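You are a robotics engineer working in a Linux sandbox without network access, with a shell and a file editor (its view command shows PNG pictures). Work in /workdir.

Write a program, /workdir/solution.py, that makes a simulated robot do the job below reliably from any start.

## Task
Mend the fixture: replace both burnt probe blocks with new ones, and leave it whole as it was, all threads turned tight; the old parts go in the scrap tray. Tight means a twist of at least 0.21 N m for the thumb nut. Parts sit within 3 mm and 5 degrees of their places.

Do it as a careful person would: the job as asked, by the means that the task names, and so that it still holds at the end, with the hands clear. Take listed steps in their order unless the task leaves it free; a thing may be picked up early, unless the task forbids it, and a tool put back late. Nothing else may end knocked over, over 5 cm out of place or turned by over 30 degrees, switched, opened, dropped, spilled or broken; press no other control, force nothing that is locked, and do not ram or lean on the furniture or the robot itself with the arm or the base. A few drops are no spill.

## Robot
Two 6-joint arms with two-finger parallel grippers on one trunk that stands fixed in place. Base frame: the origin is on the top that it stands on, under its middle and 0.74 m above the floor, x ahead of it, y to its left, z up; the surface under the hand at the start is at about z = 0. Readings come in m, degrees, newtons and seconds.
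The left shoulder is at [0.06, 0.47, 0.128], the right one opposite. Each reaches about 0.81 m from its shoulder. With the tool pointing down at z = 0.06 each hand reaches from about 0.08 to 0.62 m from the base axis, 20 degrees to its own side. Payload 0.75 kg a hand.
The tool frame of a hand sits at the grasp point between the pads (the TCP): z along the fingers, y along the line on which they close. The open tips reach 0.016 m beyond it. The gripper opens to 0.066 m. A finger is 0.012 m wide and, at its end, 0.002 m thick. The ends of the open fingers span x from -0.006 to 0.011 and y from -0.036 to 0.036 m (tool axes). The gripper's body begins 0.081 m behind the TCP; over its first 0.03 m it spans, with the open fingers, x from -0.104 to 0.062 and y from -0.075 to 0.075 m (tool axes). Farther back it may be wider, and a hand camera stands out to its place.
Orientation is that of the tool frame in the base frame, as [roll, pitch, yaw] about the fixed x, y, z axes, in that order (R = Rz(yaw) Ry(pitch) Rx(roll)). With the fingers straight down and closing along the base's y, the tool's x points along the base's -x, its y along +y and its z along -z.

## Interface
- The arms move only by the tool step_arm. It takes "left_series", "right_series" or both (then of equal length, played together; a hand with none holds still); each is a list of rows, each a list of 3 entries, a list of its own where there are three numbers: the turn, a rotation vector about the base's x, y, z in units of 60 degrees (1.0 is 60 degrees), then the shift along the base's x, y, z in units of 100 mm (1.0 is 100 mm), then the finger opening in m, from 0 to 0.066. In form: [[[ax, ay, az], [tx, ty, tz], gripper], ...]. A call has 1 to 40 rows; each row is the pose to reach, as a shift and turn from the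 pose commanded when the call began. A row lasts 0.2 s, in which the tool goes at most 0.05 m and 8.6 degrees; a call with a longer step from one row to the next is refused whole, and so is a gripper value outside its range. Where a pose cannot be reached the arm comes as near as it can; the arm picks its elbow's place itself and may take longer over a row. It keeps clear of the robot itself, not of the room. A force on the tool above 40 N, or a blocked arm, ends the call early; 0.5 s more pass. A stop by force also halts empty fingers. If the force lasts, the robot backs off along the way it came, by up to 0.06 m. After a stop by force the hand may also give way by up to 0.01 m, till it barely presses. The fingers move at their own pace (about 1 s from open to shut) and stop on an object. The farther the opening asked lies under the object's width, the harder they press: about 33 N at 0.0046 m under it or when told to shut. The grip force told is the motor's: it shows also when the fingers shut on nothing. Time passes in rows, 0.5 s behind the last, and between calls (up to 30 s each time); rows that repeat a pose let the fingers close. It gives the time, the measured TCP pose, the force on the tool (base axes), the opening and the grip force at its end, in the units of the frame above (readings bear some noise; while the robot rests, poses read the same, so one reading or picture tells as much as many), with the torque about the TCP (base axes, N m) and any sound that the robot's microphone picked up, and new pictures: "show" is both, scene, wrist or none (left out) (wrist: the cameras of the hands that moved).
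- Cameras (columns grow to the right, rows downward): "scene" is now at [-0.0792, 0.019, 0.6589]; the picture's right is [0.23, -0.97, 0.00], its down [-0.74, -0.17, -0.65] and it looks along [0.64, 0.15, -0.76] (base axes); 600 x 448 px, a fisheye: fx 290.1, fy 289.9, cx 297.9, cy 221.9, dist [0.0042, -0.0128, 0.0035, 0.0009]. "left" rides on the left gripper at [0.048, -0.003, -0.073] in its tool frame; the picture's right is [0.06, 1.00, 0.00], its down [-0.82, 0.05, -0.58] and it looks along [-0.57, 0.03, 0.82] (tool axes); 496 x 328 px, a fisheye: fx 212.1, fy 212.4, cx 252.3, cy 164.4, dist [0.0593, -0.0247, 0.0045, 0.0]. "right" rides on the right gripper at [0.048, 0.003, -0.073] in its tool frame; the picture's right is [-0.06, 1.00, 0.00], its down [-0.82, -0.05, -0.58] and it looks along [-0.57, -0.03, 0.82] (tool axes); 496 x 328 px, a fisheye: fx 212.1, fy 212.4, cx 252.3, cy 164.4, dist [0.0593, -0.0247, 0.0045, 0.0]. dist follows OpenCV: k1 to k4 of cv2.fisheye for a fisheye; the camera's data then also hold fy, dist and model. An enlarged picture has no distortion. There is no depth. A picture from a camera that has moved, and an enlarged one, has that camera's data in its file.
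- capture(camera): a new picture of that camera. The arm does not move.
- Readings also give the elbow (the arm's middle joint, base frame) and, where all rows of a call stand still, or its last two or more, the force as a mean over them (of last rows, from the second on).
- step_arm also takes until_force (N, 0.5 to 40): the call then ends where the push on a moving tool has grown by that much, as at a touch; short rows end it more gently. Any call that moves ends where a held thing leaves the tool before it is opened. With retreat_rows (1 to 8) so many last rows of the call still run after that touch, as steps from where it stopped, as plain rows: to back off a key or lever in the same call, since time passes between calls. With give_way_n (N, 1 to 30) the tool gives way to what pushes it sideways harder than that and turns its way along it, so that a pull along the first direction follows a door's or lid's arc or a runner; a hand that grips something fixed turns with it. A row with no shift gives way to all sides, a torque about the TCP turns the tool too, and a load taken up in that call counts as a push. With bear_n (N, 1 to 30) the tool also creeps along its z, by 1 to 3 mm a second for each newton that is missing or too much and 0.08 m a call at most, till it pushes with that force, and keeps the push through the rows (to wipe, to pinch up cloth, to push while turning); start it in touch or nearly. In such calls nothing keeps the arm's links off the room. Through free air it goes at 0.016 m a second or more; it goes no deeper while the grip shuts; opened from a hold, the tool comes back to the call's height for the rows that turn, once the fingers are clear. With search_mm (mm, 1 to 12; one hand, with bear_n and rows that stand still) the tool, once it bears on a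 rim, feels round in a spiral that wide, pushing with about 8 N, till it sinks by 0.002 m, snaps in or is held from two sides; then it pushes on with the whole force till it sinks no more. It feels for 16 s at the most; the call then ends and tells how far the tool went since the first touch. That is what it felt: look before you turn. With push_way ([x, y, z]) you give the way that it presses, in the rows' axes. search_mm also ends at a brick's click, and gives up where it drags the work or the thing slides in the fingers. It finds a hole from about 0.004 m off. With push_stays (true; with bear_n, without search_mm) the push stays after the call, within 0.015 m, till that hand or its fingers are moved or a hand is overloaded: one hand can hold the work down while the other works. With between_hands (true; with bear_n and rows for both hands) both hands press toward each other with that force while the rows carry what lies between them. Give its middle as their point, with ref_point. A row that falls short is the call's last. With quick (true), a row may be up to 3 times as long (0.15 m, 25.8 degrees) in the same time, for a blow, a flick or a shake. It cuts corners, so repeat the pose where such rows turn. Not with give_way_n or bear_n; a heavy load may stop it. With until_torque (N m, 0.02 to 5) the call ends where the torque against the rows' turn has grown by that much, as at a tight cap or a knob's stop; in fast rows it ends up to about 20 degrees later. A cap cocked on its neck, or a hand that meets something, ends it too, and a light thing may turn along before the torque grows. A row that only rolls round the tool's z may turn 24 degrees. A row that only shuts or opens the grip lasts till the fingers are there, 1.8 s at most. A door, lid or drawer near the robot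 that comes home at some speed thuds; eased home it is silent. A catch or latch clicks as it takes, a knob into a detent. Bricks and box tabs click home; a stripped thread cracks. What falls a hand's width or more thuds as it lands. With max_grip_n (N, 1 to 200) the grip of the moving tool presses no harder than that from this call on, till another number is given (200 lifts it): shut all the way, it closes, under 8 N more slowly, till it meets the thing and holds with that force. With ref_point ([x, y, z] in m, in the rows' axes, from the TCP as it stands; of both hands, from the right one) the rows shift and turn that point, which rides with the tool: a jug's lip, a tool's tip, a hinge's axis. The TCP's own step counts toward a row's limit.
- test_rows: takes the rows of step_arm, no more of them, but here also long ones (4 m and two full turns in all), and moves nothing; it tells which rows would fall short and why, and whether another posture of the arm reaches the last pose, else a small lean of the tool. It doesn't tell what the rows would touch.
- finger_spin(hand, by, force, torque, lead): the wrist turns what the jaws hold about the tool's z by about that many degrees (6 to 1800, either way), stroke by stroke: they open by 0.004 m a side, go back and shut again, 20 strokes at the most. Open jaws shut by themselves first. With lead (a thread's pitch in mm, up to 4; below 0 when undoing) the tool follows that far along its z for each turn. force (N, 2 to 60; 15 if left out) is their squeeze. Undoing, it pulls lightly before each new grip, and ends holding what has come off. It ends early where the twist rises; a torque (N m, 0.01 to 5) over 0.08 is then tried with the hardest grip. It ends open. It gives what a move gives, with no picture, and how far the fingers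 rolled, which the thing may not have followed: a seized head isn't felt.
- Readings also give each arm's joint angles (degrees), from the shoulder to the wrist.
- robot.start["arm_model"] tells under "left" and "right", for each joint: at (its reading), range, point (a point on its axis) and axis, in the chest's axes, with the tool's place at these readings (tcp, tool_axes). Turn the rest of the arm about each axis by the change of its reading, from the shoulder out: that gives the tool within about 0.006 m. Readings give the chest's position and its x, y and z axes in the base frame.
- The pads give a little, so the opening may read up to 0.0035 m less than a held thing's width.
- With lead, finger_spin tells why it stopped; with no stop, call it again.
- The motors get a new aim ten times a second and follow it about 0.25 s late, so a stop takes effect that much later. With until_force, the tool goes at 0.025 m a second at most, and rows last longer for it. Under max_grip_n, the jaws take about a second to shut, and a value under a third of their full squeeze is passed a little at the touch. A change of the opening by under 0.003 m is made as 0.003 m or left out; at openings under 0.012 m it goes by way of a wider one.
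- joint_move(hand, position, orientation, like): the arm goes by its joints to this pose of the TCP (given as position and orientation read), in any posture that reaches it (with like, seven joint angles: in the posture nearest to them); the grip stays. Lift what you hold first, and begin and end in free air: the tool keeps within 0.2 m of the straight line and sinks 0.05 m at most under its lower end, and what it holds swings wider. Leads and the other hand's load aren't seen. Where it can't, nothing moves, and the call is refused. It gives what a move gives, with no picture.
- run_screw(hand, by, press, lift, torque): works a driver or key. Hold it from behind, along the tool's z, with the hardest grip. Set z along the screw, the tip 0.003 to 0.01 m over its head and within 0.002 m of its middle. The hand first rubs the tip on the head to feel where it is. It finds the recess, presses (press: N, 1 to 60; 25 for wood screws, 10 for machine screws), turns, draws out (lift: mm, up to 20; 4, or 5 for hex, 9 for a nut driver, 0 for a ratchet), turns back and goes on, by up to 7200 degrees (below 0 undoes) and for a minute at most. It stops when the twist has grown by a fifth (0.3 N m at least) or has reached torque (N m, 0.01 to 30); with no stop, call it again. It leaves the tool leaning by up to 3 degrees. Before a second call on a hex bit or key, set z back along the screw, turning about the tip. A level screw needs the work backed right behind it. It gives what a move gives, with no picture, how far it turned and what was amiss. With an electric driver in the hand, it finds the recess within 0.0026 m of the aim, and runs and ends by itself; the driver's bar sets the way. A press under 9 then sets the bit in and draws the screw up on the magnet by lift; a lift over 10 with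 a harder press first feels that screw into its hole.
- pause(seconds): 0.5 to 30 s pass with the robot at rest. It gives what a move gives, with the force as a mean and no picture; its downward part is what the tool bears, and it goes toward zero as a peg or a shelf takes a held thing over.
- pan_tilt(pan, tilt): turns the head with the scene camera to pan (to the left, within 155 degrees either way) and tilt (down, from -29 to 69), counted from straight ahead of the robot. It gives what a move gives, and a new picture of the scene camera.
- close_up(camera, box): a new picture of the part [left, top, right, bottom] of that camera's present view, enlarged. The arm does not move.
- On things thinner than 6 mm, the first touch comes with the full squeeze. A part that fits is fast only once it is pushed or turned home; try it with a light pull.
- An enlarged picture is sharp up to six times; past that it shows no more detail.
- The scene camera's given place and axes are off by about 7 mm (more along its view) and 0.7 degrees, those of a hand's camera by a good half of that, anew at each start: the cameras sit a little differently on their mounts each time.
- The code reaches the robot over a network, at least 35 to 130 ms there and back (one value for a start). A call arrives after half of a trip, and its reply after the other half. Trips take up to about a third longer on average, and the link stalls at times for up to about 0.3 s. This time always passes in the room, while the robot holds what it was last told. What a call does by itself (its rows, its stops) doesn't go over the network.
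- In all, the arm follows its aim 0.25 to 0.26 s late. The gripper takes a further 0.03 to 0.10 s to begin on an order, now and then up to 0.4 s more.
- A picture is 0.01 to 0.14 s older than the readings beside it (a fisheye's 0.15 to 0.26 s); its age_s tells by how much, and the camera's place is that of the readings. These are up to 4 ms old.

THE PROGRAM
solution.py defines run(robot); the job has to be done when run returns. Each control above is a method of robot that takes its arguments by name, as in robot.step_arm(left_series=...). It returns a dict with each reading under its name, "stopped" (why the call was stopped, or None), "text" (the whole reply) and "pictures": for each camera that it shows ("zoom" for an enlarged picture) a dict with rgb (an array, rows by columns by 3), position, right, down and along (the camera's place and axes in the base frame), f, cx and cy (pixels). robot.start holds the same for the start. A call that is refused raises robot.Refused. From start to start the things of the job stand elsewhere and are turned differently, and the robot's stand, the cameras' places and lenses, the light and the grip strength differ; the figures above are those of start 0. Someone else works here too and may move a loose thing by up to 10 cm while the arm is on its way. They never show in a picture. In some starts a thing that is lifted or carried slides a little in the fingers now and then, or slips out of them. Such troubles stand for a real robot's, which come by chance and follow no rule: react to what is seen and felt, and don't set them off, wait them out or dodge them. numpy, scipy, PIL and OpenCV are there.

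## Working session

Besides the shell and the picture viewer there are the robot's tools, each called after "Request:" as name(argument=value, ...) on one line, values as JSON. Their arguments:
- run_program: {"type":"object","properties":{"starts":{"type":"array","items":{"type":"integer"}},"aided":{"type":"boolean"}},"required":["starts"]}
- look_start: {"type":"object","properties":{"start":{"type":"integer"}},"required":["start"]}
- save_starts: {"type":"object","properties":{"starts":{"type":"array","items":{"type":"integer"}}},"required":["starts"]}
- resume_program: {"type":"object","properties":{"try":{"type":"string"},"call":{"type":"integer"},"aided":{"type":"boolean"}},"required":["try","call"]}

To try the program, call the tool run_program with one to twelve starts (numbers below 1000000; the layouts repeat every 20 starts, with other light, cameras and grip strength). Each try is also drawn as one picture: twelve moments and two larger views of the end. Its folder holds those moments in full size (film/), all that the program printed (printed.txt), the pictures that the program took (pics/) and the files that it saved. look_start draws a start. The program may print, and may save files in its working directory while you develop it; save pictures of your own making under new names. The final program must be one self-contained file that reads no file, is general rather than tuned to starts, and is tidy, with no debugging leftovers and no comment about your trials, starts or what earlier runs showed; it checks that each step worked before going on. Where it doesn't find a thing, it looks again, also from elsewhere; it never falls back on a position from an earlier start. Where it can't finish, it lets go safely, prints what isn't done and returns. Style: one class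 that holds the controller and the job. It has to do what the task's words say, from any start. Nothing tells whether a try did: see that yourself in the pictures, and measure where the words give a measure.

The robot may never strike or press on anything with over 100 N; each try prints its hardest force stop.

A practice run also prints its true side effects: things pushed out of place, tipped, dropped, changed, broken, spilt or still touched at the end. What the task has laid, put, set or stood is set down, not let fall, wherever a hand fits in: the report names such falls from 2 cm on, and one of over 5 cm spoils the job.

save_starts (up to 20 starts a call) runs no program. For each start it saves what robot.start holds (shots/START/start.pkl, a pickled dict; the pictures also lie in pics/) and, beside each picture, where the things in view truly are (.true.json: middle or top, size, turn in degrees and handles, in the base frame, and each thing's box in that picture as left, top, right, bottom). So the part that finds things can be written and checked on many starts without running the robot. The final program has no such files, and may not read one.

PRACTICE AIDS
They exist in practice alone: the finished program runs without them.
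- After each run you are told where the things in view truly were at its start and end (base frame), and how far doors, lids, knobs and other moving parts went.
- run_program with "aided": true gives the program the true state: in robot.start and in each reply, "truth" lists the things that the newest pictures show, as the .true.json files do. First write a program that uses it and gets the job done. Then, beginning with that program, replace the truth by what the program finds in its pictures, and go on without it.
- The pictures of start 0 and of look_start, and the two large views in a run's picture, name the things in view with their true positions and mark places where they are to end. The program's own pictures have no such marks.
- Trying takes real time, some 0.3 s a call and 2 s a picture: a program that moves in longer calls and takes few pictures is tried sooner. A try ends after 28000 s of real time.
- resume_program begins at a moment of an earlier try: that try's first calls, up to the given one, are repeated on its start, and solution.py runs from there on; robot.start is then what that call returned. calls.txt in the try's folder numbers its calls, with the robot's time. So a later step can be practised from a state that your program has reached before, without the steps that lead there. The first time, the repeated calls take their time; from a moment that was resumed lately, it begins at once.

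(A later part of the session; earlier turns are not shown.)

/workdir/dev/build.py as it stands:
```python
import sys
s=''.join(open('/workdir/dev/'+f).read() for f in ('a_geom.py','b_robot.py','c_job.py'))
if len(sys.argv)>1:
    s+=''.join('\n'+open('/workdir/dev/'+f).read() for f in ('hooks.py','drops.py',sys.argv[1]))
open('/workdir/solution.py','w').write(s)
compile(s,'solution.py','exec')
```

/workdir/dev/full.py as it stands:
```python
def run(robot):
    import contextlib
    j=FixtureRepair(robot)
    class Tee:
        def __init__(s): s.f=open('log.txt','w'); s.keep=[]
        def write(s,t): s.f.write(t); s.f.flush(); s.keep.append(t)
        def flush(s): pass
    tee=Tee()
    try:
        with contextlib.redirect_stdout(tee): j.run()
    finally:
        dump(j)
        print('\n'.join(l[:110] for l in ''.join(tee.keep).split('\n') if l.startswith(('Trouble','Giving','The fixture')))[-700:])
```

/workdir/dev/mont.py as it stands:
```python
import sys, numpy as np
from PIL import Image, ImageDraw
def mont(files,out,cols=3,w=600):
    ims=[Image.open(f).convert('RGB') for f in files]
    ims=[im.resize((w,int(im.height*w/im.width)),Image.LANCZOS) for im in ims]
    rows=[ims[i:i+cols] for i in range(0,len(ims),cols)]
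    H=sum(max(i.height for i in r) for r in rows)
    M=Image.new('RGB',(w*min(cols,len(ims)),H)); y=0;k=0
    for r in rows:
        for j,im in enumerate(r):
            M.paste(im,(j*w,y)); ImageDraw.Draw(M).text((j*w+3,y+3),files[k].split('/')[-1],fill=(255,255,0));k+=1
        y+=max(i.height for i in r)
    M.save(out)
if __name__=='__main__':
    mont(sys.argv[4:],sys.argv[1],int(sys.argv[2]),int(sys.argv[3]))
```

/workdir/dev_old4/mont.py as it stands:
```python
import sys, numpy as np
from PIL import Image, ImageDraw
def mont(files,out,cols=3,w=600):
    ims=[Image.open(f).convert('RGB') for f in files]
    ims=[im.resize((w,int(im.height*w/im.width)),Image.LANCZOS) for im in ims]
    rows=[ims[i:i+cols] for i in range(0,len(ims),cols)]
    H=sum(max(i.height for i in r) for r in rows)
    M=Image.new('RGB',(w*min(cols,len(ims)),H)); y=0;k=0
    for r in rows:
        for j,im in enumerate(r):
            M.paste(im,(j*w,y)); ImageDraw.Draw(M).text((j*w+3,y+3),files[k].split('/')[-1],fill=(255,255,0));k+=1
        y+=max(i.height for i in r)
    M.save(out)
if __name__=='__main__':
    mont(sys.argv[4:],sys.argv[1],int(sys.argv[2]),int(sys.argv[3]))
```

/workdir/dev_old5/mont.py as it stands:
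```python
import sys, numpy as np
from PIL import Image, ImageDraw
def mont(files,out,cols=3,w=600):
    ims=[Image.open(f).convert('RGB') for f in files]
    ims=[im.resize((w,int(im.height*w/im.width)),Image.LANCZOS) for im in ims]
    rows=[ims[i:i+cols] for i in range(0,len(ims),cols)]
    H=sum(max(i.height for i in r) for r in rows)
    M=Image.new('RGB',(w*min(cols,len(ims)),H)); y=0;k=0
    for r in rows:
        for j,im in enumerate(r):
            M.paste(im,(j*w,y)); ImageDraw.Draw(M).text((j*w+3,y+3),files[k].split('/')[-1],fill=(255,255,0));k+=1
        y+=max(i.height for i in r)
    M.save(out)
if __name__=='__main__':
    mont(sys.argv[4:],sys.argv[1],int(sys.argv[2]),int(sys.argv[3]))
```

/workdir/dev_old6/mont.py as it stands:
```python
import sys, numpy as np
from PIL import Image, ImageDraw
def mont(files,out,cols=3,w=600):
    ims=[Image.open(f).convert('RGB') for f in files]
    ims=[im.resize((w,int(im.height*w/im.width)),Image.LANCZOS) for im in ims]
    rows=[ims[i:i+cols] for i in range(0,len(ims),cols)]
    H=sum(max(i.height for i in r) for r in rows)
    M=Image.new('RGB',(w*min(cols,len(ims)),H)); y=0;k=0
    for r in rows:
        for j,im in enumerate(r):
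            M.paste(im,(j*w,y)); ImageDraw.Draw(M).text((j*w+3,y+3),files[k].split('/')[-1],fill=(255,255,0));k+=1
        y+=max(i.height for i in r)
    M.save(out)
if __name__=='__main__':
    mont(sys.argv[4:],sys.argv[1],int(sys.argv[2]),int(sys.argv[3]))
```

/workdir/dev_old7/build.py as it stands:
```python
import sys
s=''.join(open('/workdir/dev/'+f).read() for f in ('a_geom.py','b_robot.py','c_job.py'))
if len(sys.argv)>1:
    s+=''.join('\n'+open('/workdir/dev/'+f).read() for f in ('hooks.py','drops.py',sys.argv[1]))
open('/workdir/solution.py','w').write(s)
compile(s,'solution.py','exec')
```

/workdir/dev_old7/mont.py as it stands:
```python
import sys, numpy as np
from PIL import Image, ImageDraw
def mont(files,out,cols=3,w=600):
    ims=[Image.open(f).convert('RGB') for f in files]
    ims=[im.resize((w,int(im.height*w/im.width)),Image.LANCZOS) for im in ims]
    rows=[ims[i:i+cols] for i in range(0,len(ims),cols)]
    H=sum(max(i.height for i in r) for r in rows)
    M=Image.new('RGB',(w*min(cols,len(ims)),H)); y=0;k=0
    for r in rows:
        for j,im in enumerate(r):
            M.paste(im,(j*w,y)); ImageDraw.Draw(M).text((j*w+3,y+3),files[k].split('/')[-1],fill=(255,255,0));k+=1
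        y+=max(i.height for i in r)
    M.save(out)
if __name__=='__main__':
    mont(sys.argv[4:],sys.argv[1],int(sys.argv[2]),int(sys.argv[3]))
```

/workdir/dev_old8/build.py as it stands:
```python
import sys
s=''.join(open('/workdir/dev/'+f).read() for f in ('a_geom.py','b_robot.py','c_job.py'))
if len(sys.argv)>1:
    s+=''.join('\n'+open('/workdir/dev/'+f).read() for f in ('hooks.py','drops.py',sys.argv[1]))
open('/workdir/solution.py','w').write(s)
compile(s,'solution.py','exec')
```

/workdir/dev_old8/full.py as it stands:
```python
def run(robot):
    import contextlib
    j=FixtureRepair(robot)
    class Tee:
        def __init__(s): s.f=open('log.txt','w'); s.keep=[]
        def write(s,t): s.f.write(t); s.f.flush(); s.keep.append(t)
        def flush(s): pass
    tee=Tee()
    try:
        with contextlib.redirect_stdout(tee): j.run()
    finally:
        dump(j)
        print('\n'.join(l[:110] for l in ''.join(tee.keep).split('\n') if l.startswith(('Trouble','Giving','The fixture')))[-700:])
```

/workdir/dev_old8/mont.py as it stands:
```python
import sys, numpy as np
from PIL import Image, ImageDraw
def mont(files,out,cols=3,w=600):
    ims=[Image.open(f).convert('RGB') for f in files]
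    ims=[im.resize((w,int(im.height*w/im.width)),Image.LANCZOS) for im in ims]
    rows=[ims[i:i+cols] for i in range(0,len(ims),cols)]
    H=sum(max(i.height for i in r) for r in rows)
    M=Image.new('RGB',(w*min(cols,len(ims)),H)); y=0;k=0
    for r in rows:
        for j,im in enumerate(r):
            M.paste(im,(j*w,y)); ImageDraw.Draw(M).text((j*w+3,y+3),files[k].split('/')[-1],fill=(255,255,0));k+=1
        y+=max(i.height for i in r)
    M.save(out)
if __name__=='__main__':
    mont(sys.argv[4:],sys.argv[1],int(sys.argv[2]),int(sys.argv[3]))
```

View /tmp/m.png

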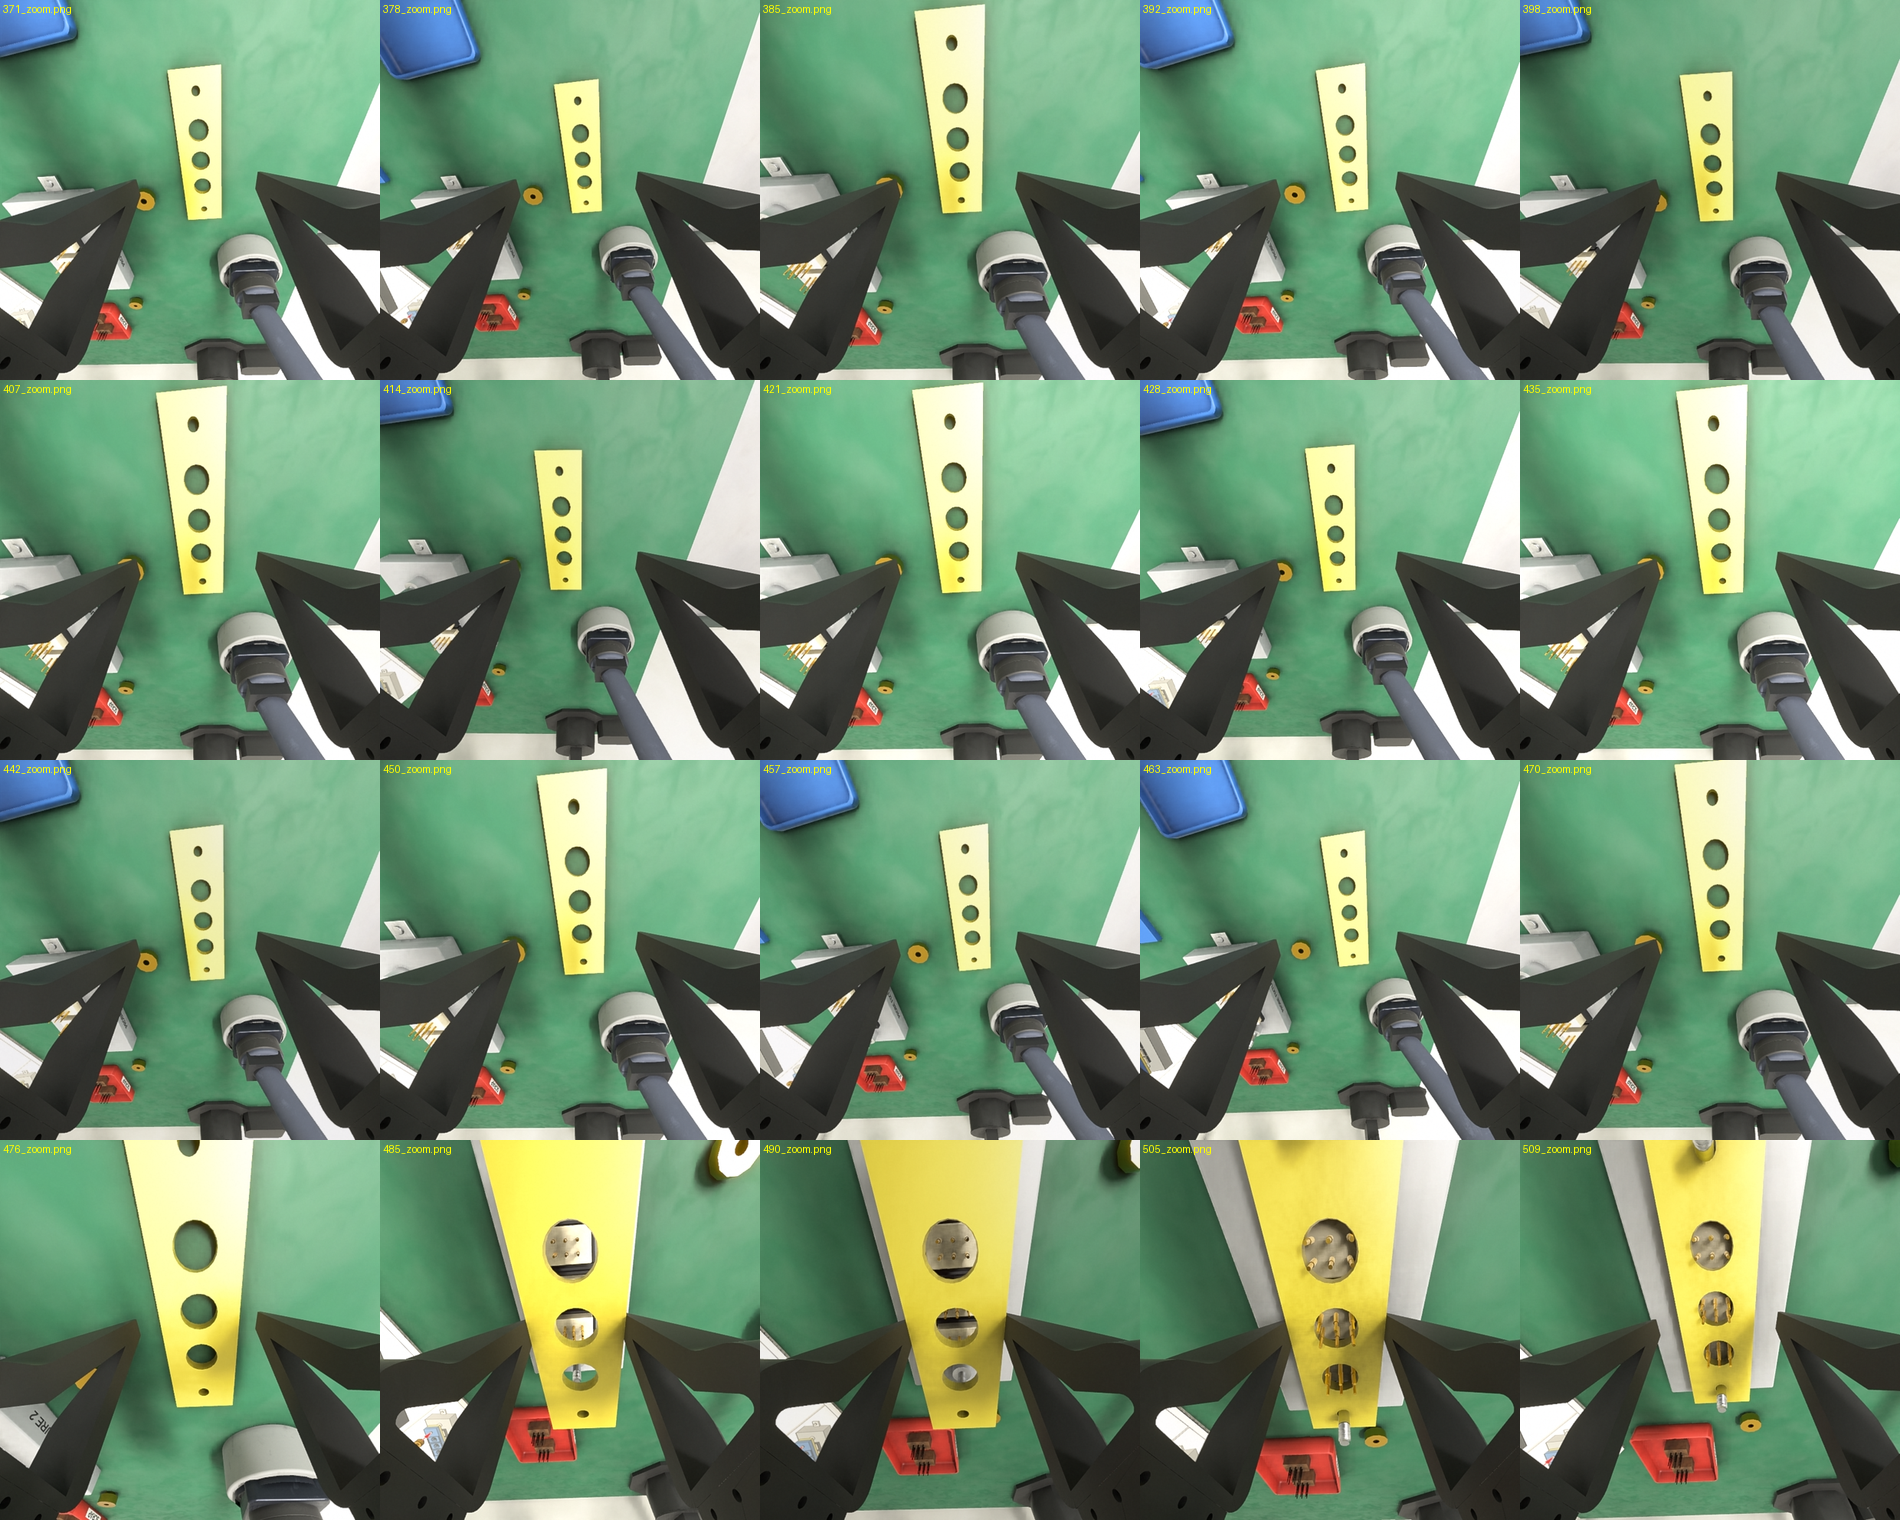

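```bash
cd /workdir; cp -r dev dev_old9; python3 dev/build.py full.py
```

```text
(no output)
```

Request:
run_program(starts=[116,115,114,119,120])

```text
start 116: the program ran to its end; ended at 1400 s after 596 calls; force stops 0; side effects: none; picture: runs/058_start116/film.png
truly, at the start (base frame, m): probe block middle [0.303, -0.217, 0.023], turned -60.0 degrees; probe block middle [0.325, 0.0, 0.049], turned -90.0 degrees; probe block middle [0.333, -0.269, 0.023], turned -60.0 degrees; guide plate middle [0.325, 0.0, 0.053], turned -90.0 degrees; nest plate middle [0.325, 0.0, 0.063], turned -90.0 degrees; thumb nut middle [0.325, 0.07, 0.075], turned -90.0 degrees; thumb nut middle [0.325, -0.07, 0.075], turned -90.0 degrees; burnt probe block middle [0.325, 0.034, 0.049], turned -90.0 degrees; burnt probe block middle [0.325, -0.034, 0.049], turned -90.0 degrees; scrap tray inside top [0.405, 0.27, 0.004], turned -90.0 degrees; block tray middle [0.318, -0.243, 0.008], turned -60.0 degrees; scrap tray middle [0.405, 0.27, 0.013], turned -90.0 degrees; leaflet middle [0.648, 0.053, 0.133], turned -92.0 degrees
truly, at the end (base frame, m): probe block middle [0.325, 0.034, 0.049], turned -90.0 degrees; probe block middle [0.325, 0.0, 0.049], turned -90.0 degrees; probe block middle [0.325, -0.034, 0.049], turned -90.0 degrees; guide plate middle [0.325, -0.001, 0.053], turned -90.0 degrees; nest plate middle [0.325, 0.0, 0.063], turned -90.0 degrees; thumb nut middle [0.325, 0.07, 0.075], turned -158.0 degrees; thumb nut middle [0.325, -0.07, 0.075], turned -148.0 degrees; burnt probe block middle [0.408, 0.245, 0.023], turned -90.0 degrees; burnt probe block middle [0.407, 0.304, 0.023], turned -89.0 degrees; scrap tray inside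 top [0.405, 0.27, 0.004], turned -90.0 degrees; scrap tray middle [0.405, 0.27, 0.013], turned -90.0 degrees; block tray middle [0.318, -0.243, 0.008], turned -60.0 degrees
Trouble: the nest plate isn't where it was.
The fixture is mended.

start 115: the program ran to its end; ended at 1540 s after 642 calls; force stops 0; side effects: none; picture: runs/058_start115/film.png
truly, at the start (base frame, m): probe block middle [0.222, -0.336, 0.023], turned -85.0 degrees; probe block middle [0.275, -0.05, 0.049], turned -90.0 degrees; probe block middle [0.227, -0.396, 0.023], turned -85.0 degrees; guide plate middle [0.275, -0.05, 0.053], turned -90.0 degrees; nest plate middle [0.275, -0.05, 0.063], turned -90.0 degrees; thumb nut middle [0.275, 0.02, 0.075], turned -90.0 degrees; thumb nut middle [0.275, -0.12, 0.075], turned -90.0 degrees; burnt probe block middle [0.275, -0.016, 0.049], turned -90.0 degrees; burnt probe block middle [0.275, -0.084, 0.049], turned -90.0 degrees; scrap tray inside top [0.355, 0.22, 0.004], turned -90.0 degrees; block tray middle [0.224, -0.366, 0.008], turned -85.0 degrees; scrap tray middle [0.355, 0.22, 0.013], turned -90.0 degrees
truly, at the end (base frame, m): probe block middle [0.275, -0.016, 0.049], turned -90.0 degrees; probe block middle [0.275, -0.05, 0.049], turned -90.0 degrees; probe block middle [0.275, -0.084, 0.049], turned -90.0 degrees; guide plate middle [0.275, -0.05, 0.053], turned -90.0 degrees; nest plate middle [0.275, -0.05, 0.063], turned -90.0 degrees; thumb nut middle [0.275, 0.02, 0.075], turned -155.0 degrees; thumb nut middle [0.275, -0.12, 0.075], turned -133.0 degrees; burnt probe block middle [0.356, 0.194, 0.023], turned -89.0 degrees; burnt probe block middle [0.355, 0.254, 0.023], turned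 -90.0 degrees; scrap tray inside top [0.355, 0.22, 0.004], turned -90.0 degrees; block tray middle [0.224, -0.366, 0.008], turned -85.0 degrees; scrap tray middle [0.355, 0.22, 0.013], turned -90.0 degrees
Trouble: the guide plate isn't where it was.
Trouble: the guide plate isn't where it was.
The fixture is mended.

start 114: the program ran to its end; ended at 1494 s after 629 calls; force stops 0; side effects: none; picture: runs/058_start114/film.png
truly, at the start (base frame, m): probe block middle [0.315, -0.281, 0.023], turned -70.0 degrees; probe block middle [0.325, -0.1, 0.049], turned -90.0 degrees; probe block middle [0.335, -0.338, 0.023], turned -70.0 degrees; guide plate middle [0.325, -0.1, 0.053], turned -90.0 degrees; nest plate middle [0.325, -0.1, 0.063], turned -90.0 degrees; thumb nut middle [0.325, -0.03, 0.075], turned -90.0 degrees; thumb nut middle [0.325, -0.17, 0.075], turned -90.0 degrees; burnt probe block middle [0.325, -0.066, 0.049], turned -90.0 degrees; burnt probe block middle [0.325, -0.134, 0.049], turned -90.0 degrees; scrap tray inside top [0.405, 0.17, 0.004], turned -90.0 degrees; block tray middle [0.325, -0.31, 0.008], turned -70.0 degrees; leaflet middle [0.594, -0.088, 0.133], turned -95.0 degrees; scrap tray middle [0.405, 0.17, 0.013], turned -90.0 degrees
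truly, at the end (base frame, m): probe block middle [0.325, -0.134, 0.049], turned -90.0 degrees; probe block middle [0.325, -0.1, 0.049], turned -90.0 degrees; probe block middle [0.325, -0.066, 0.049], turned -90.0 degrees; guide plate middle [0.325, -0.1, 0.053], turned -90.0 degrees; nest plate middle [0.325, -0.1, 0.063], turned -90.0 degrees; thumb nut middle [0.325, -0.03, 0.075], turned 170.0 degrees; thumb nut middle [0.325, -0.17, 0.075], turned -148.0 degrees; burnt probe block middle [0.404, 0.143, 0.023], turned -90.0 degrees; burnt probe block middle [0.405, 0.201, 0.023], turned -90.0 degrees; scrap tray inside top [0.405, 0.17, 0.004], turned -90.0 degrees; block tray middle [0.325, -0.31, 0.008], turned -70.0 degrees; scrap tray middle [0.405, 0.17, 0.013], turned -90.0 degrees
The fixture is mended.

start 119: the program ran to its end; ended at 1399 s after 593 calls; force stops 0; side effects: none; picture: runs/058_start119/film.png
truly, at the start (base frame, m): probe block middle [0.252, -0.356, 0.023], turned -68.0 degrees; probe block middle [0.275, -0.1, 0.049], turned -90.0 degrees; probe block middle [0.274, -0.411, 0.023], turned -68.0 degrees; guide plate middle [0.275, -0.1, 0.053], turned -90.0 degrees; nest plate middle [0.275, -0.1, 0.063], turned -90.0 degrees; thumb nut middle [0.275, -0.03, 0.075], turned -90.0 degrees; thumb nut middle [0.275, -0.17, 0.075], turned -90.0 degrees; burnt probe block middle [0.275, -0.066, 0.049], turned -90.0 degrees; burnt probe block middle [0.275, -0.134, 0.049], turned -90.0 degrees; scrap tray inside top [0.355, 0.17, 0.004], turned -90.0 degrees; block tray middle [0.263, -0.384, 0.008], turned -68.0 degrees; scrap tray middle [0.355, 0.17, 0.013], turned -90.0 degrees; leaflet middle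 [0.529, -0.163, 0.133], turned -88.0 degrees
truly, at the end (base frame, m): probe block middle [0.275, -0.134, 0.049], turned -90.0 degrees; probe block middle [0.275, -0.1, 0.049], turned -90.0 degrees; probe block middle [0.275, -0.066, 0.049], turned -90.0 degrees; guide plate middle [0.275, -0.1, 0.053], turned -90.0 degrees; nest plate middle [0.274, -0.1, 0.063], turned -90.0 degrees; thumb nut middle [0.275, -0.03, 0.075], turned -150.0 degrees; thumb nut middle [0.275, -0.17, 0.075], turned 170.0 degrees; burnt probe block middle [0.355, 0.144, 0.023], turned -89.0 degrees; burnt probe block middle [0.354, 0.202, 0.023], turned -89.0 degrees; scrap tray inside top [0.355, 0.17, 0.004], turned -90.0 degrees; block tray middle [0.263, -0.384, 0.008], turned -68.0 degrees; scrap tray middle [0.355, 0.17, 0.013], turned -90.0 degrees; leaflet middle [0.529, -0.163, 0.133], turned -88.0 degrees
The fixture is mended.

start 120: the program ran to its end; ended at 1547 s after 659 calls; force stops 0; side effects: none; picture: runs/058_start120/film.png
truly, at the start (base frame, m): probe block middle [0.242, -0.368, 0.023], turned -62.0 degrees; probe block middle [0.175, -0.1, 0.049], turned -90.0 degrees; probe block middle [0.271, -0.42, 0.023], turned -62.0 degrees; guide plate middle [0.175, -0.1, 0.053], turned -90.0 degrees; nest plate middle [0.175, -0.1, 0.063], turned -90.0 degrees; thumb nut middle [0.175, -0.03, 0.075], turned -90.0 degrees; thumb nut middle [0.175, -0.17, 0.075], turned -90.0 degrees; burnt probe block middle [0.175, -0.066, 0.049], turned -90.0 degrees; burnt probe block middle [0.175, -0.134, 0.049], turned -90.0 degrees; scrap tray inside top [0.255, 0.17, 0.004], turned -90.0 degrees; block tray middle [0.257, -0.394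, 0.008], turned -62.0 degrees; scrap tray middle [0.255, 0.17, 0.013], turned -90.0 degrees
truly, at the end (base frame, m): probe block middle [0.175, -0.066, 0.049], turned -90.0 degrees; probe block middle [0.175, -0.1, 0.049], turned -90.0 degrees; probe block middle [0.175, -0.134, 0.049], turned -90.0 degrees; guide plate middle [0.175, -0.101, 0.053], turned -90.0 degrees; nest plate middle [0.175, -0.1, 0.063], turned -90.0 degrees; thumb nut middle [0.175, -0.03, 0.075], turned -146.0 degrees; thumb nut middle [0.175, -0.17, 0.075], turned -57.0 degrees; burnt probe block middle [0.255, 0.145, 0.023], turned -89.0 degrees; burnt probe block middle [0.256, 0.202, 0.023], turned -90.0 degrees; scrap tray inside top [0.255, 0.17, 0.004], turned -90.0 degrees; block tray middle [0.257, -0.394, 0.008], turned -62.0 degrees; scrap tray middle [0.255, 0.17, 0.013], turned -90.0 degrees
Trouble: the nut left the fingers.
The fixture is mended.
```

```bash
cd /workdir; grep -n "Trouble" -B9 -A6 runs/058_start116/log.txt | cut -c1-170; echo; grep -n "Trouble" -B7 -A2 runs/058_start115/log.txt | cut -c1-170; echo;  grep -n "Trouble" -B4 -A60 runs/058_start120/log.txt | cut -c1-170 | grep -v settle
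```

```text
223-   [341] fit#90 sight_fixture share 1.00 d [ 0.04  0.14 -0.15 -0.    0.07  0.04]
224-   [341] fit#91 sight_seated share 0.93 d [-0.21 -0.3  -0.39 -0.22  0.06 -0.12]
225-   [341] sight_seated guide plate True raised 0.6
226-== [341] t=806.4 put_back ['guide plate'] -> 
227-   [348] fit#92 sight_loose share 1.00 d [ 0.17  0.3  -1.66  0.1   0.18  0.02] [ 110. -167.    1.] lean 0 merit 0.89
228-   [348] search_view nest plate True [ 110.46 -167.03    0.73] lean 0 heading 0
229-   [348] choose_grasp [ 110.45 -163.33   18.23] pitch 0 heading 90 roll 0 need 0 (0.066, True)
230-   [351] t=827.3 settle right n=2 ok=True miss [ 0.28 -0.59 -0.11  0.   -0.06  0.02]
231-   [352] fit#93 sight_loose share 0.27 d [ 0.14 -0.05  2.13  0.26 -0.02 -0.61] [ 111. -170.    3.] lean 0 merit 0.23
232:Trouble: the nest plate isn't where it was.
233-== [358] t=835.3 free_hands [] -> 
234-   [360] fit#94 sight_loose share 0.46 d [ 0.32 -3.33  1.98  0.26 -0.03 -1.16] [ 111. -191.    3.] lean 0 merit 0.41
235-   [360] fit#95 sight_loose share 0.54 d [-0.06  1.63  0.05  0.19 -0.01 -0.  ] [ 110. -235.    3.] lean 0 merit 0.48
236-   [360] fit#96 sight_loose share 0.59 d [-0.06  1.99  0.04  0.    0.13  0.  ] [ 110. -226.    3.] lean 1 merit 0.52
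237-   [360] search_view nest plate False [ 110.46 -167.03    0.73] lean 0 heading 0
238-   [367] fit#97 sight_loose share 0.39 d [-0.14 -0.04  1.26  0.05  0.04 -0.24] [ 108. -188.    2.] lean 0 merit 0.35

221-== [330] t=813.2 put_back ['block'] -> 
222-   [337] fit#104 sight_loose share 0.65 d [-0.84 -0.45  0.04 -0.36  0.13  0.77] [  68. -174.    1.] lean 0 merit 0.58
223-   [337] fit#105 sight_loose share 0.34 d [-1.    0.97  0.04  0.03 -0.01  0.  ] [  67. -109.    0.] lean 0 merit 0.31
224-   [337] fit#106 sight_loose share 0.34 d [-1.    0.98  0.09  0.04 -0.01  0.  ] [  67. -109.    0.] lean 1 merit 0.31
225-   [337] fit#107 sight_loose share 0.06 d [ 0.19  2.67 -0.9  -0.14  0.04  0.67] [ 148. -111.   -3.] lean 0 merit 0.05
226-   [337] fit#108 sight_loose share 0.20 d [ 0.07  0.01 -0.5   0.26 -0.25 -0.01] [ 153. -126.   77.] lean 77 merit 0.08
227-   [337] search_view guide plate False [  67.87 -174.05    0.57] lean 0 heading -0
228:Trouble: the guide plate isn't where it was.
229-== [342] t=831.9 free_hands [] -> 
230-   [344] fit#109 sight_loose share 0.57 d [-1.47 -0.14  0.78 -0.15 -0.06 -0.02] [  67. -175.    1.] lean 0 merit 0.51
--
236-   [351] fit#114 sight_loose share 0.97 d [-0.01 -0.08 -0.83 -0.4  -0.07  0.36] [  66. -174.   -0.] lean 0 merit 0.87
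237-   [351] search_view guide plate True [  65.86 -174.13   -0.26] lean 0 heading 0
238-== [351] t=844.7 look_for ['guide plate'] -> 
239-   [358] fit#115 sight_loose share 0.56 d [-0.24  0.64 -2.18  0.35  0.17  0.58] [  69. -172.   -2.] lean 0 merit 0.50
240-   [358] fit#116 sight_loose share 0.32 d [ 5.24 -0.03  1.72  0.08  0.05  6.55] [  68. -109.    0.] lean 0 merit 0.29
241-   [358] fit#117 sight_loose share 0.34 d [-0.    0.61 -0.02 -0.03 -0.02  0.45] [  70. -109.   66.] lean 83 merit 0.22
242-   [358] search_view guide plate False [  65.86 -174.13   -0.26] lean 0 heading 0
243:Trouble: the guide plate isn't where it was.
244-== [363] t=861.8 free_hands [] -> 
245-   [365] fit#118 sight_loose share 0.52 d [-0.38  0.33 -1.32 -0.23  0.12  0.78] [  68. -172.   -2.] lean 0 merit 0.46

265-   [419] fit#104 sight_loose share 0.99 d [-0.19  0.85  0.6  -0.02 -0.01  0.82] [  49. -182.   -1.] lean 0 merit 0.62
267-== [422] t=965.1 pick_up ['right', 'nut'] -> True
268-   [423] STOPPED step_arm stopped in row 6 (right hand): the held thing left the tool; the commanded pose is now the
269:Trouble: the nut left the fingers.
270-== [426] t=970.7 free_hands [] -> 
271-   [429] fit#105 sight_fixture share 0.90 d [ 0.79 -1.21 -0.94  0.13 -0.07  0.27]
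272-   [429] fit#106 sight_fixture share 0.94 d [ 0.04  0.04 -0.09 -0.01 -0.02  0.01]
273-   [429] fit#107 sight_seated share 0.00 d [ 0.  0.  0.  0.  0. -0.]
274-   [429] sight_seated nut False raised 8.0
275-   [429] fit#108 sight_loose share 1.00 d [ 0.01  0.01 -0.6   0.    0.01  4.1 ] [  42. -226.   -3.] lean 0 merit 0.62
276-   [429] fit#109 sight_loose share 1.00 d [-0.    0.    0.36 -0.04 -0.   -2.73] [  42. -226.   18.] lean 180 merit 0.62
277-   [429] fit#110 sight_loose share 1.00 d [-0.51  0.74 -0.6  -0.01 -0.01  0.23] [  42. -227.   -3.] lean 1 merit 0.62
278-   [429] fit#111 sight_loose share 1.00 d [ 0.12  0.07  0.29 -0.   -0.03 -0.35] [  42. -226.   18.] lean 179 merit 0.63
279-   [429] search_view nut True [  42.39 -226.2    18.2 ] lean 179 heading 141
280-== [429] t=973.5 look_for ['nut'] -> 
281-   [437] fit#112 sight_loose share 1.00 d [ 0.21  0.72  1.14 -0.01 -0.01 -2.39] [  42. -225.   17.] lean 179 merit 0.61
282-   [437] search_view nut True [  42.16 -224.93   17.08] lean 179 heading 147
283-   [438] choose_grasp [  37.73 -216.19   14.88] pitch 34 heading 117 roll 0 need -147 (0.044, False)
285-   [443] fit#113 sight_loose share 1.00 d [ 0.06  0.23 -0.01  0.03 -0.33 -1.98] [  42. -224.   17.] lean 179 merit 0.59
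287-== [448] t=1013.7 pick_up ['right', 'nut'] -> False
288-   [448] choose_landing [ 290. -258.] lean 98 tool pitch -50 heading 90
289-   [452] fit#114 sight_held share 0.98 d [ 1.57 -0.13  1.85 -0.06  0.16  0.94]
290-   [452] sight_held tips in part [-4.78  0.22 12.54] pitch -148.0 heading -0.8
292-   [457] lower 1.0 lag 4.0
293-== [460] t=1042.4 set_down ['right'] -> 
294-   [463] fit#115 sight_loose share 0.84 d [-0.29  1.45 -1.53 -0.73  0.64  0.12] [ 287. -275.   15.] lean 91 merit 0.45
295-   [463] fit#116 sight_loose share 0.52 d [ 0.43  0.08 -0.23  0.01  0.01 -0.05] [ 290. -260.   -7.] lean 0 merit 0.32
296-   [463] fit#117 sight_loose share 0.84 d [ 1.34  0.44 -1.08  0.01  0.29 -0.24] [ 287. -275.   14.] lean 91 merit 0.43
297-   [463] fit#118 sight_loose share 0.00 d [ 0. -0.  0.  0.  0. -0.] [ 171. -160.   -3.] lean 0 merit 0.00
298-   [463] fit#119 sight_loose share 0.00 d [ 0. -0. -0. -0. -0. -0.] [ 172. -159.   -2.] lean 3 merit 0.00
299-   [463] search_view nut True [ 286.96 -274.74   15.05] lean 91 heading 90
300-   [464] choose_grasp [ 286.89 -252.78   25.3 ] pitch 34 heading 90 roll 0 need -57 (0.044, False)
302-   [470] fit#120 sight_loose share 0.77 d [-0.52  0.85  0.23  2.08  0.96  0.21] [ 289. -274.   16.] lean 92 merit 0.37
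304-== [473] t=1072.3 pick_up ['right', 'nut'] -> False
305-   [473] choose_landing [ 266. -266.] lean 7 tool pitch -50 heading 90
306-   [477] fit#121 sight_held share 0.57 d [-0.26  0.05  0.27 -0.01 -0.72  1.76]
307-   [477] sight_held tips in part [-7.17  0.11 15.43] pitch -60.7 heading 0.6
309-   [483] lower -2.0 lag 2.9
310-== [486] t=1103.5 set_down ['right'] -> 
311-   [490] fit#122 sight_loose share 1.00 d [ 0.04  0.3  -1.18  0.02  0.03  2.18] [ 263. -276.   -1.] lean 0 merit 0.62
312-   [490] search_view nut True [ 263.36 -276.26   -1.11] lean 0 heading 98
313-   [490] choose_grasp [ 263.36 -276.26   21.89] pitch 0 heading 38 roll 0 need 0 (0.044, True)
315-   [496] fit#123 sight_loose share 0.97 d [-0.19  0.24  0.69  0.1  -0.    0.42] [ 264. -275.   -0.] lean 0 merit 0.61
317-== [499] t=1131.5 pick_up ['right', 'nut'] -> True
318-   [502] fit#124 sight_held share 0.98 d [-0.98  0.09 -0.37  0.03  1.15  2.07]
319-   [502] sight_held tips in part [0.01 0.83 7.19] pitch -1.3 heading -87.9
321-   [505] fit#125 sight_held share 0.94 d [-0.09  0.11  0.21 -0.02  0.27  0.56]
322-   [505] sight_held tips in part [-0.07  0.93  7.41] pitch -1.5 heading -87.4
323-   [505] fit#126 sight_fixture share 0.98 d [-0.26  0.63 -0.21 -0.03  0.01 -0.2 ]
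324-   [505] fit#127 sight_fixture share 0.99 d [ 0.03  0.03  0.07 -0.09  0.02 -0.05]
326-   [509] lower -0.2 lag 3.8
327-   [509] insert [ 0.81  0.33 -0.21  0.48 -0.13  0.15] lag 3.8
328-   [510] fit#128 sight_held share 0.92 d [-0.26  0.05  0.13 -0.02  0.87  1.11]
329-   [510] sight_held tips in part [-0.06  1.19  7.59] pitch -2.4 heading -86.3
```

```bash
cd /workdir; grep -h "^Trouble" runs/0{36,39,40,41,56,57,58}_start*/printed.txt | sed 's/stopped in row [0-9]* ([a-z]* hand)/stopped/' | cut -c1-90 | sort | uniq -c | sort -rn; grep -c "where it was" runs/0{36,39,40,41,56,57,58}_start*/printed.txt | grep -v ":0"; du -sh runs; df -h /workdir | tail -1; nproc
```

```text
     13 Trouble: the nut isn't where it was.
      9 Trouble: the guide plate isn't where it was.
      8 Trouble: the nut left the fingers.
      7 Trouble: there is no room for the burnt block.
      6 Trouble: the nest plate left the fingers.
      6 Trouble: the guide plate left the fingers.
      4 Trouble: there is no room for the guide plate.
      4 Trouble: the block isn't where it was.
      3 Trouble: the burnt block isn't where it was.
      3 Trouble in clearing the hands: there is no room for the guide plate.
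      2 Trouble: the nest plate isn't where it was.
      2 Trouble: the fixture can't be made out.
      2 Trouble: stopped: the held thing left the tool; the commanded pose is now the measured one
      2 Trouble: stopped: the held thing left the tool; the commanded pose is now the measured o
      2 Trouble: something is in the hand's way.
      1 Trouble: the fingers missed the nut.
      1 Trouble: the burnt block left the fingers.
      1 Trouble: something is in the way of the guide plate.
runs/036_start52/printed.txt:1
runs/036_start55/printed.txt:1
runs/036_start62/printed.txt:1
runs/039_start64/printed.txt:1
runs/039_start70/printed.txt:1
runs/039_start79/printed.txt:1
runs/039_start81/printed.txt:1
runs/039_start82/printed.txt:1
runs/040_start74/printed.txt:1
runs/040_start75/printed.txt:1
runs/040_start85/printed.txt:1
runs/041_start93/printed.txt:1
runs/041_start97/printed.txt:1
runs/057_start114/printed.txt:1
runs/057_start115/printed.txt:6
runs/057_start116/printed.txt:7
runs/057_start119/printed.txt:1
runs/058_start115/printed.txt:2
runs/058_start116/printed.txt:1
28G	runs
/dev/vda        252G   30G   52G  37% /
2
```

```bash
cd /workdir; sed -n 238,262p runs/058_start116/log.txt | cut -c1-170; python3 dev/mont.py /tmp/m.png 4 470 runs/058_start116/fits/09{3,5,6,8}_0.jpg runs/058_start115/fits/{104,109,114,115}_0.jpg runs/058_start120/fits/{113,115,120,121}_0.jpg
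```

```text
   [367] fit#97 sight_loose share 0.39 d [-0.14 -0.04  1.26  0.05  0.04 -0.24] [ 108. -188.    2.] lean 0 merit 0.35
   [367] fit#98 sight_loose share 1.00 d [-0.01 -0.    0.01  0.2   0.19  0.  ] [ 108. -256.    3.] lean 0 merit 0.90
   [367] fit#99 sight_loose share 1.00 d [-0.09 -0.01 -0.11 -0.03  0.57 -0.  ] [ 108. -256.    3.] lean 3 merit 0.90
   [367] search_view nest plate True [ 108.24 -256.18    2.62] lean 0 heading 0
== [367] t=847.2 look_for ['nest plate'] -> 
   [374] fit#100 sight_loose share 1.00 d [-0.22  0.04  0.02  0.14  0.11 -0.64] [ 110. -257.    3.] lean 0 merit 0.89
   [374] search_view nest plate True [ 110.03 -257.14    2.64] lean 0 heading -1
   [374] choose_grasp [ 110.07 -253.44   20.14] pitch 0 heading 89 roll 0 need 0 (0.066, True)
   [377] t=865.3 settle right n=1 ok=True miss [-1.11  0.91  1.49  0.1  -0.15  0.1 ]
   [378] fit#101 sight_loose share 0.97 d [-0.67 -1.73  1.02  0.16  0.31  0.05] [ 109. -257.    4.] lean 0 merit 0.85
   [379] t=870.1 settle right n=1 ok=True miss [ 0.45 -0.3   0.57 -0.03 -0.05 -0.15]
== [382] t=876.7 pick_up ['right', 'nest plate'] -> True
   [385] fit#102 sight_held share 0.90 d [ 0.09 -0.15 -0.31  0.    0.08  0.06]
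   [385] sight_held tips in part [-0.15  0.42  0.5 ] pitch -0.1 heading 90.1
   [388] t=894.7 settle right n=3 ok=True miss [ 0.17 -0.51  1.18  0.03 -0.13 -0.18]
   [389] fit#103 sight_held share 0.92 d [-0.34  0.06  0.51 -0.04 -0.22  0.09]
   [389] sight_held tips in part [-0.09  0.08  1.  ] pitch 0.1 heading 90.2
   [392] t=906.9 settle right n=3 ok=True miss [ 0.01  0.04  0.26  0.05 -0.03  0.02]
   [395] lower 7.6 lag 6.1
   [396] feel z 77.1 lag 1.1
   [397] lower 0.8 lag 7.2
   [397] insert [-0.44  0.18  0.84  0.56 -0.19 -0.03] lag 7.2
   [398] fit#104 sight_held share 0.89 d [ 0.1  -0.01 -0.25 -0.07  0.86  0.02]
   [398] sight_held tips in part [-0.1   0.18  0.76] pitch -0.8 heading 90.2
== [401] t=931.6 put_on ['right', 'nest plate'] -> 
```

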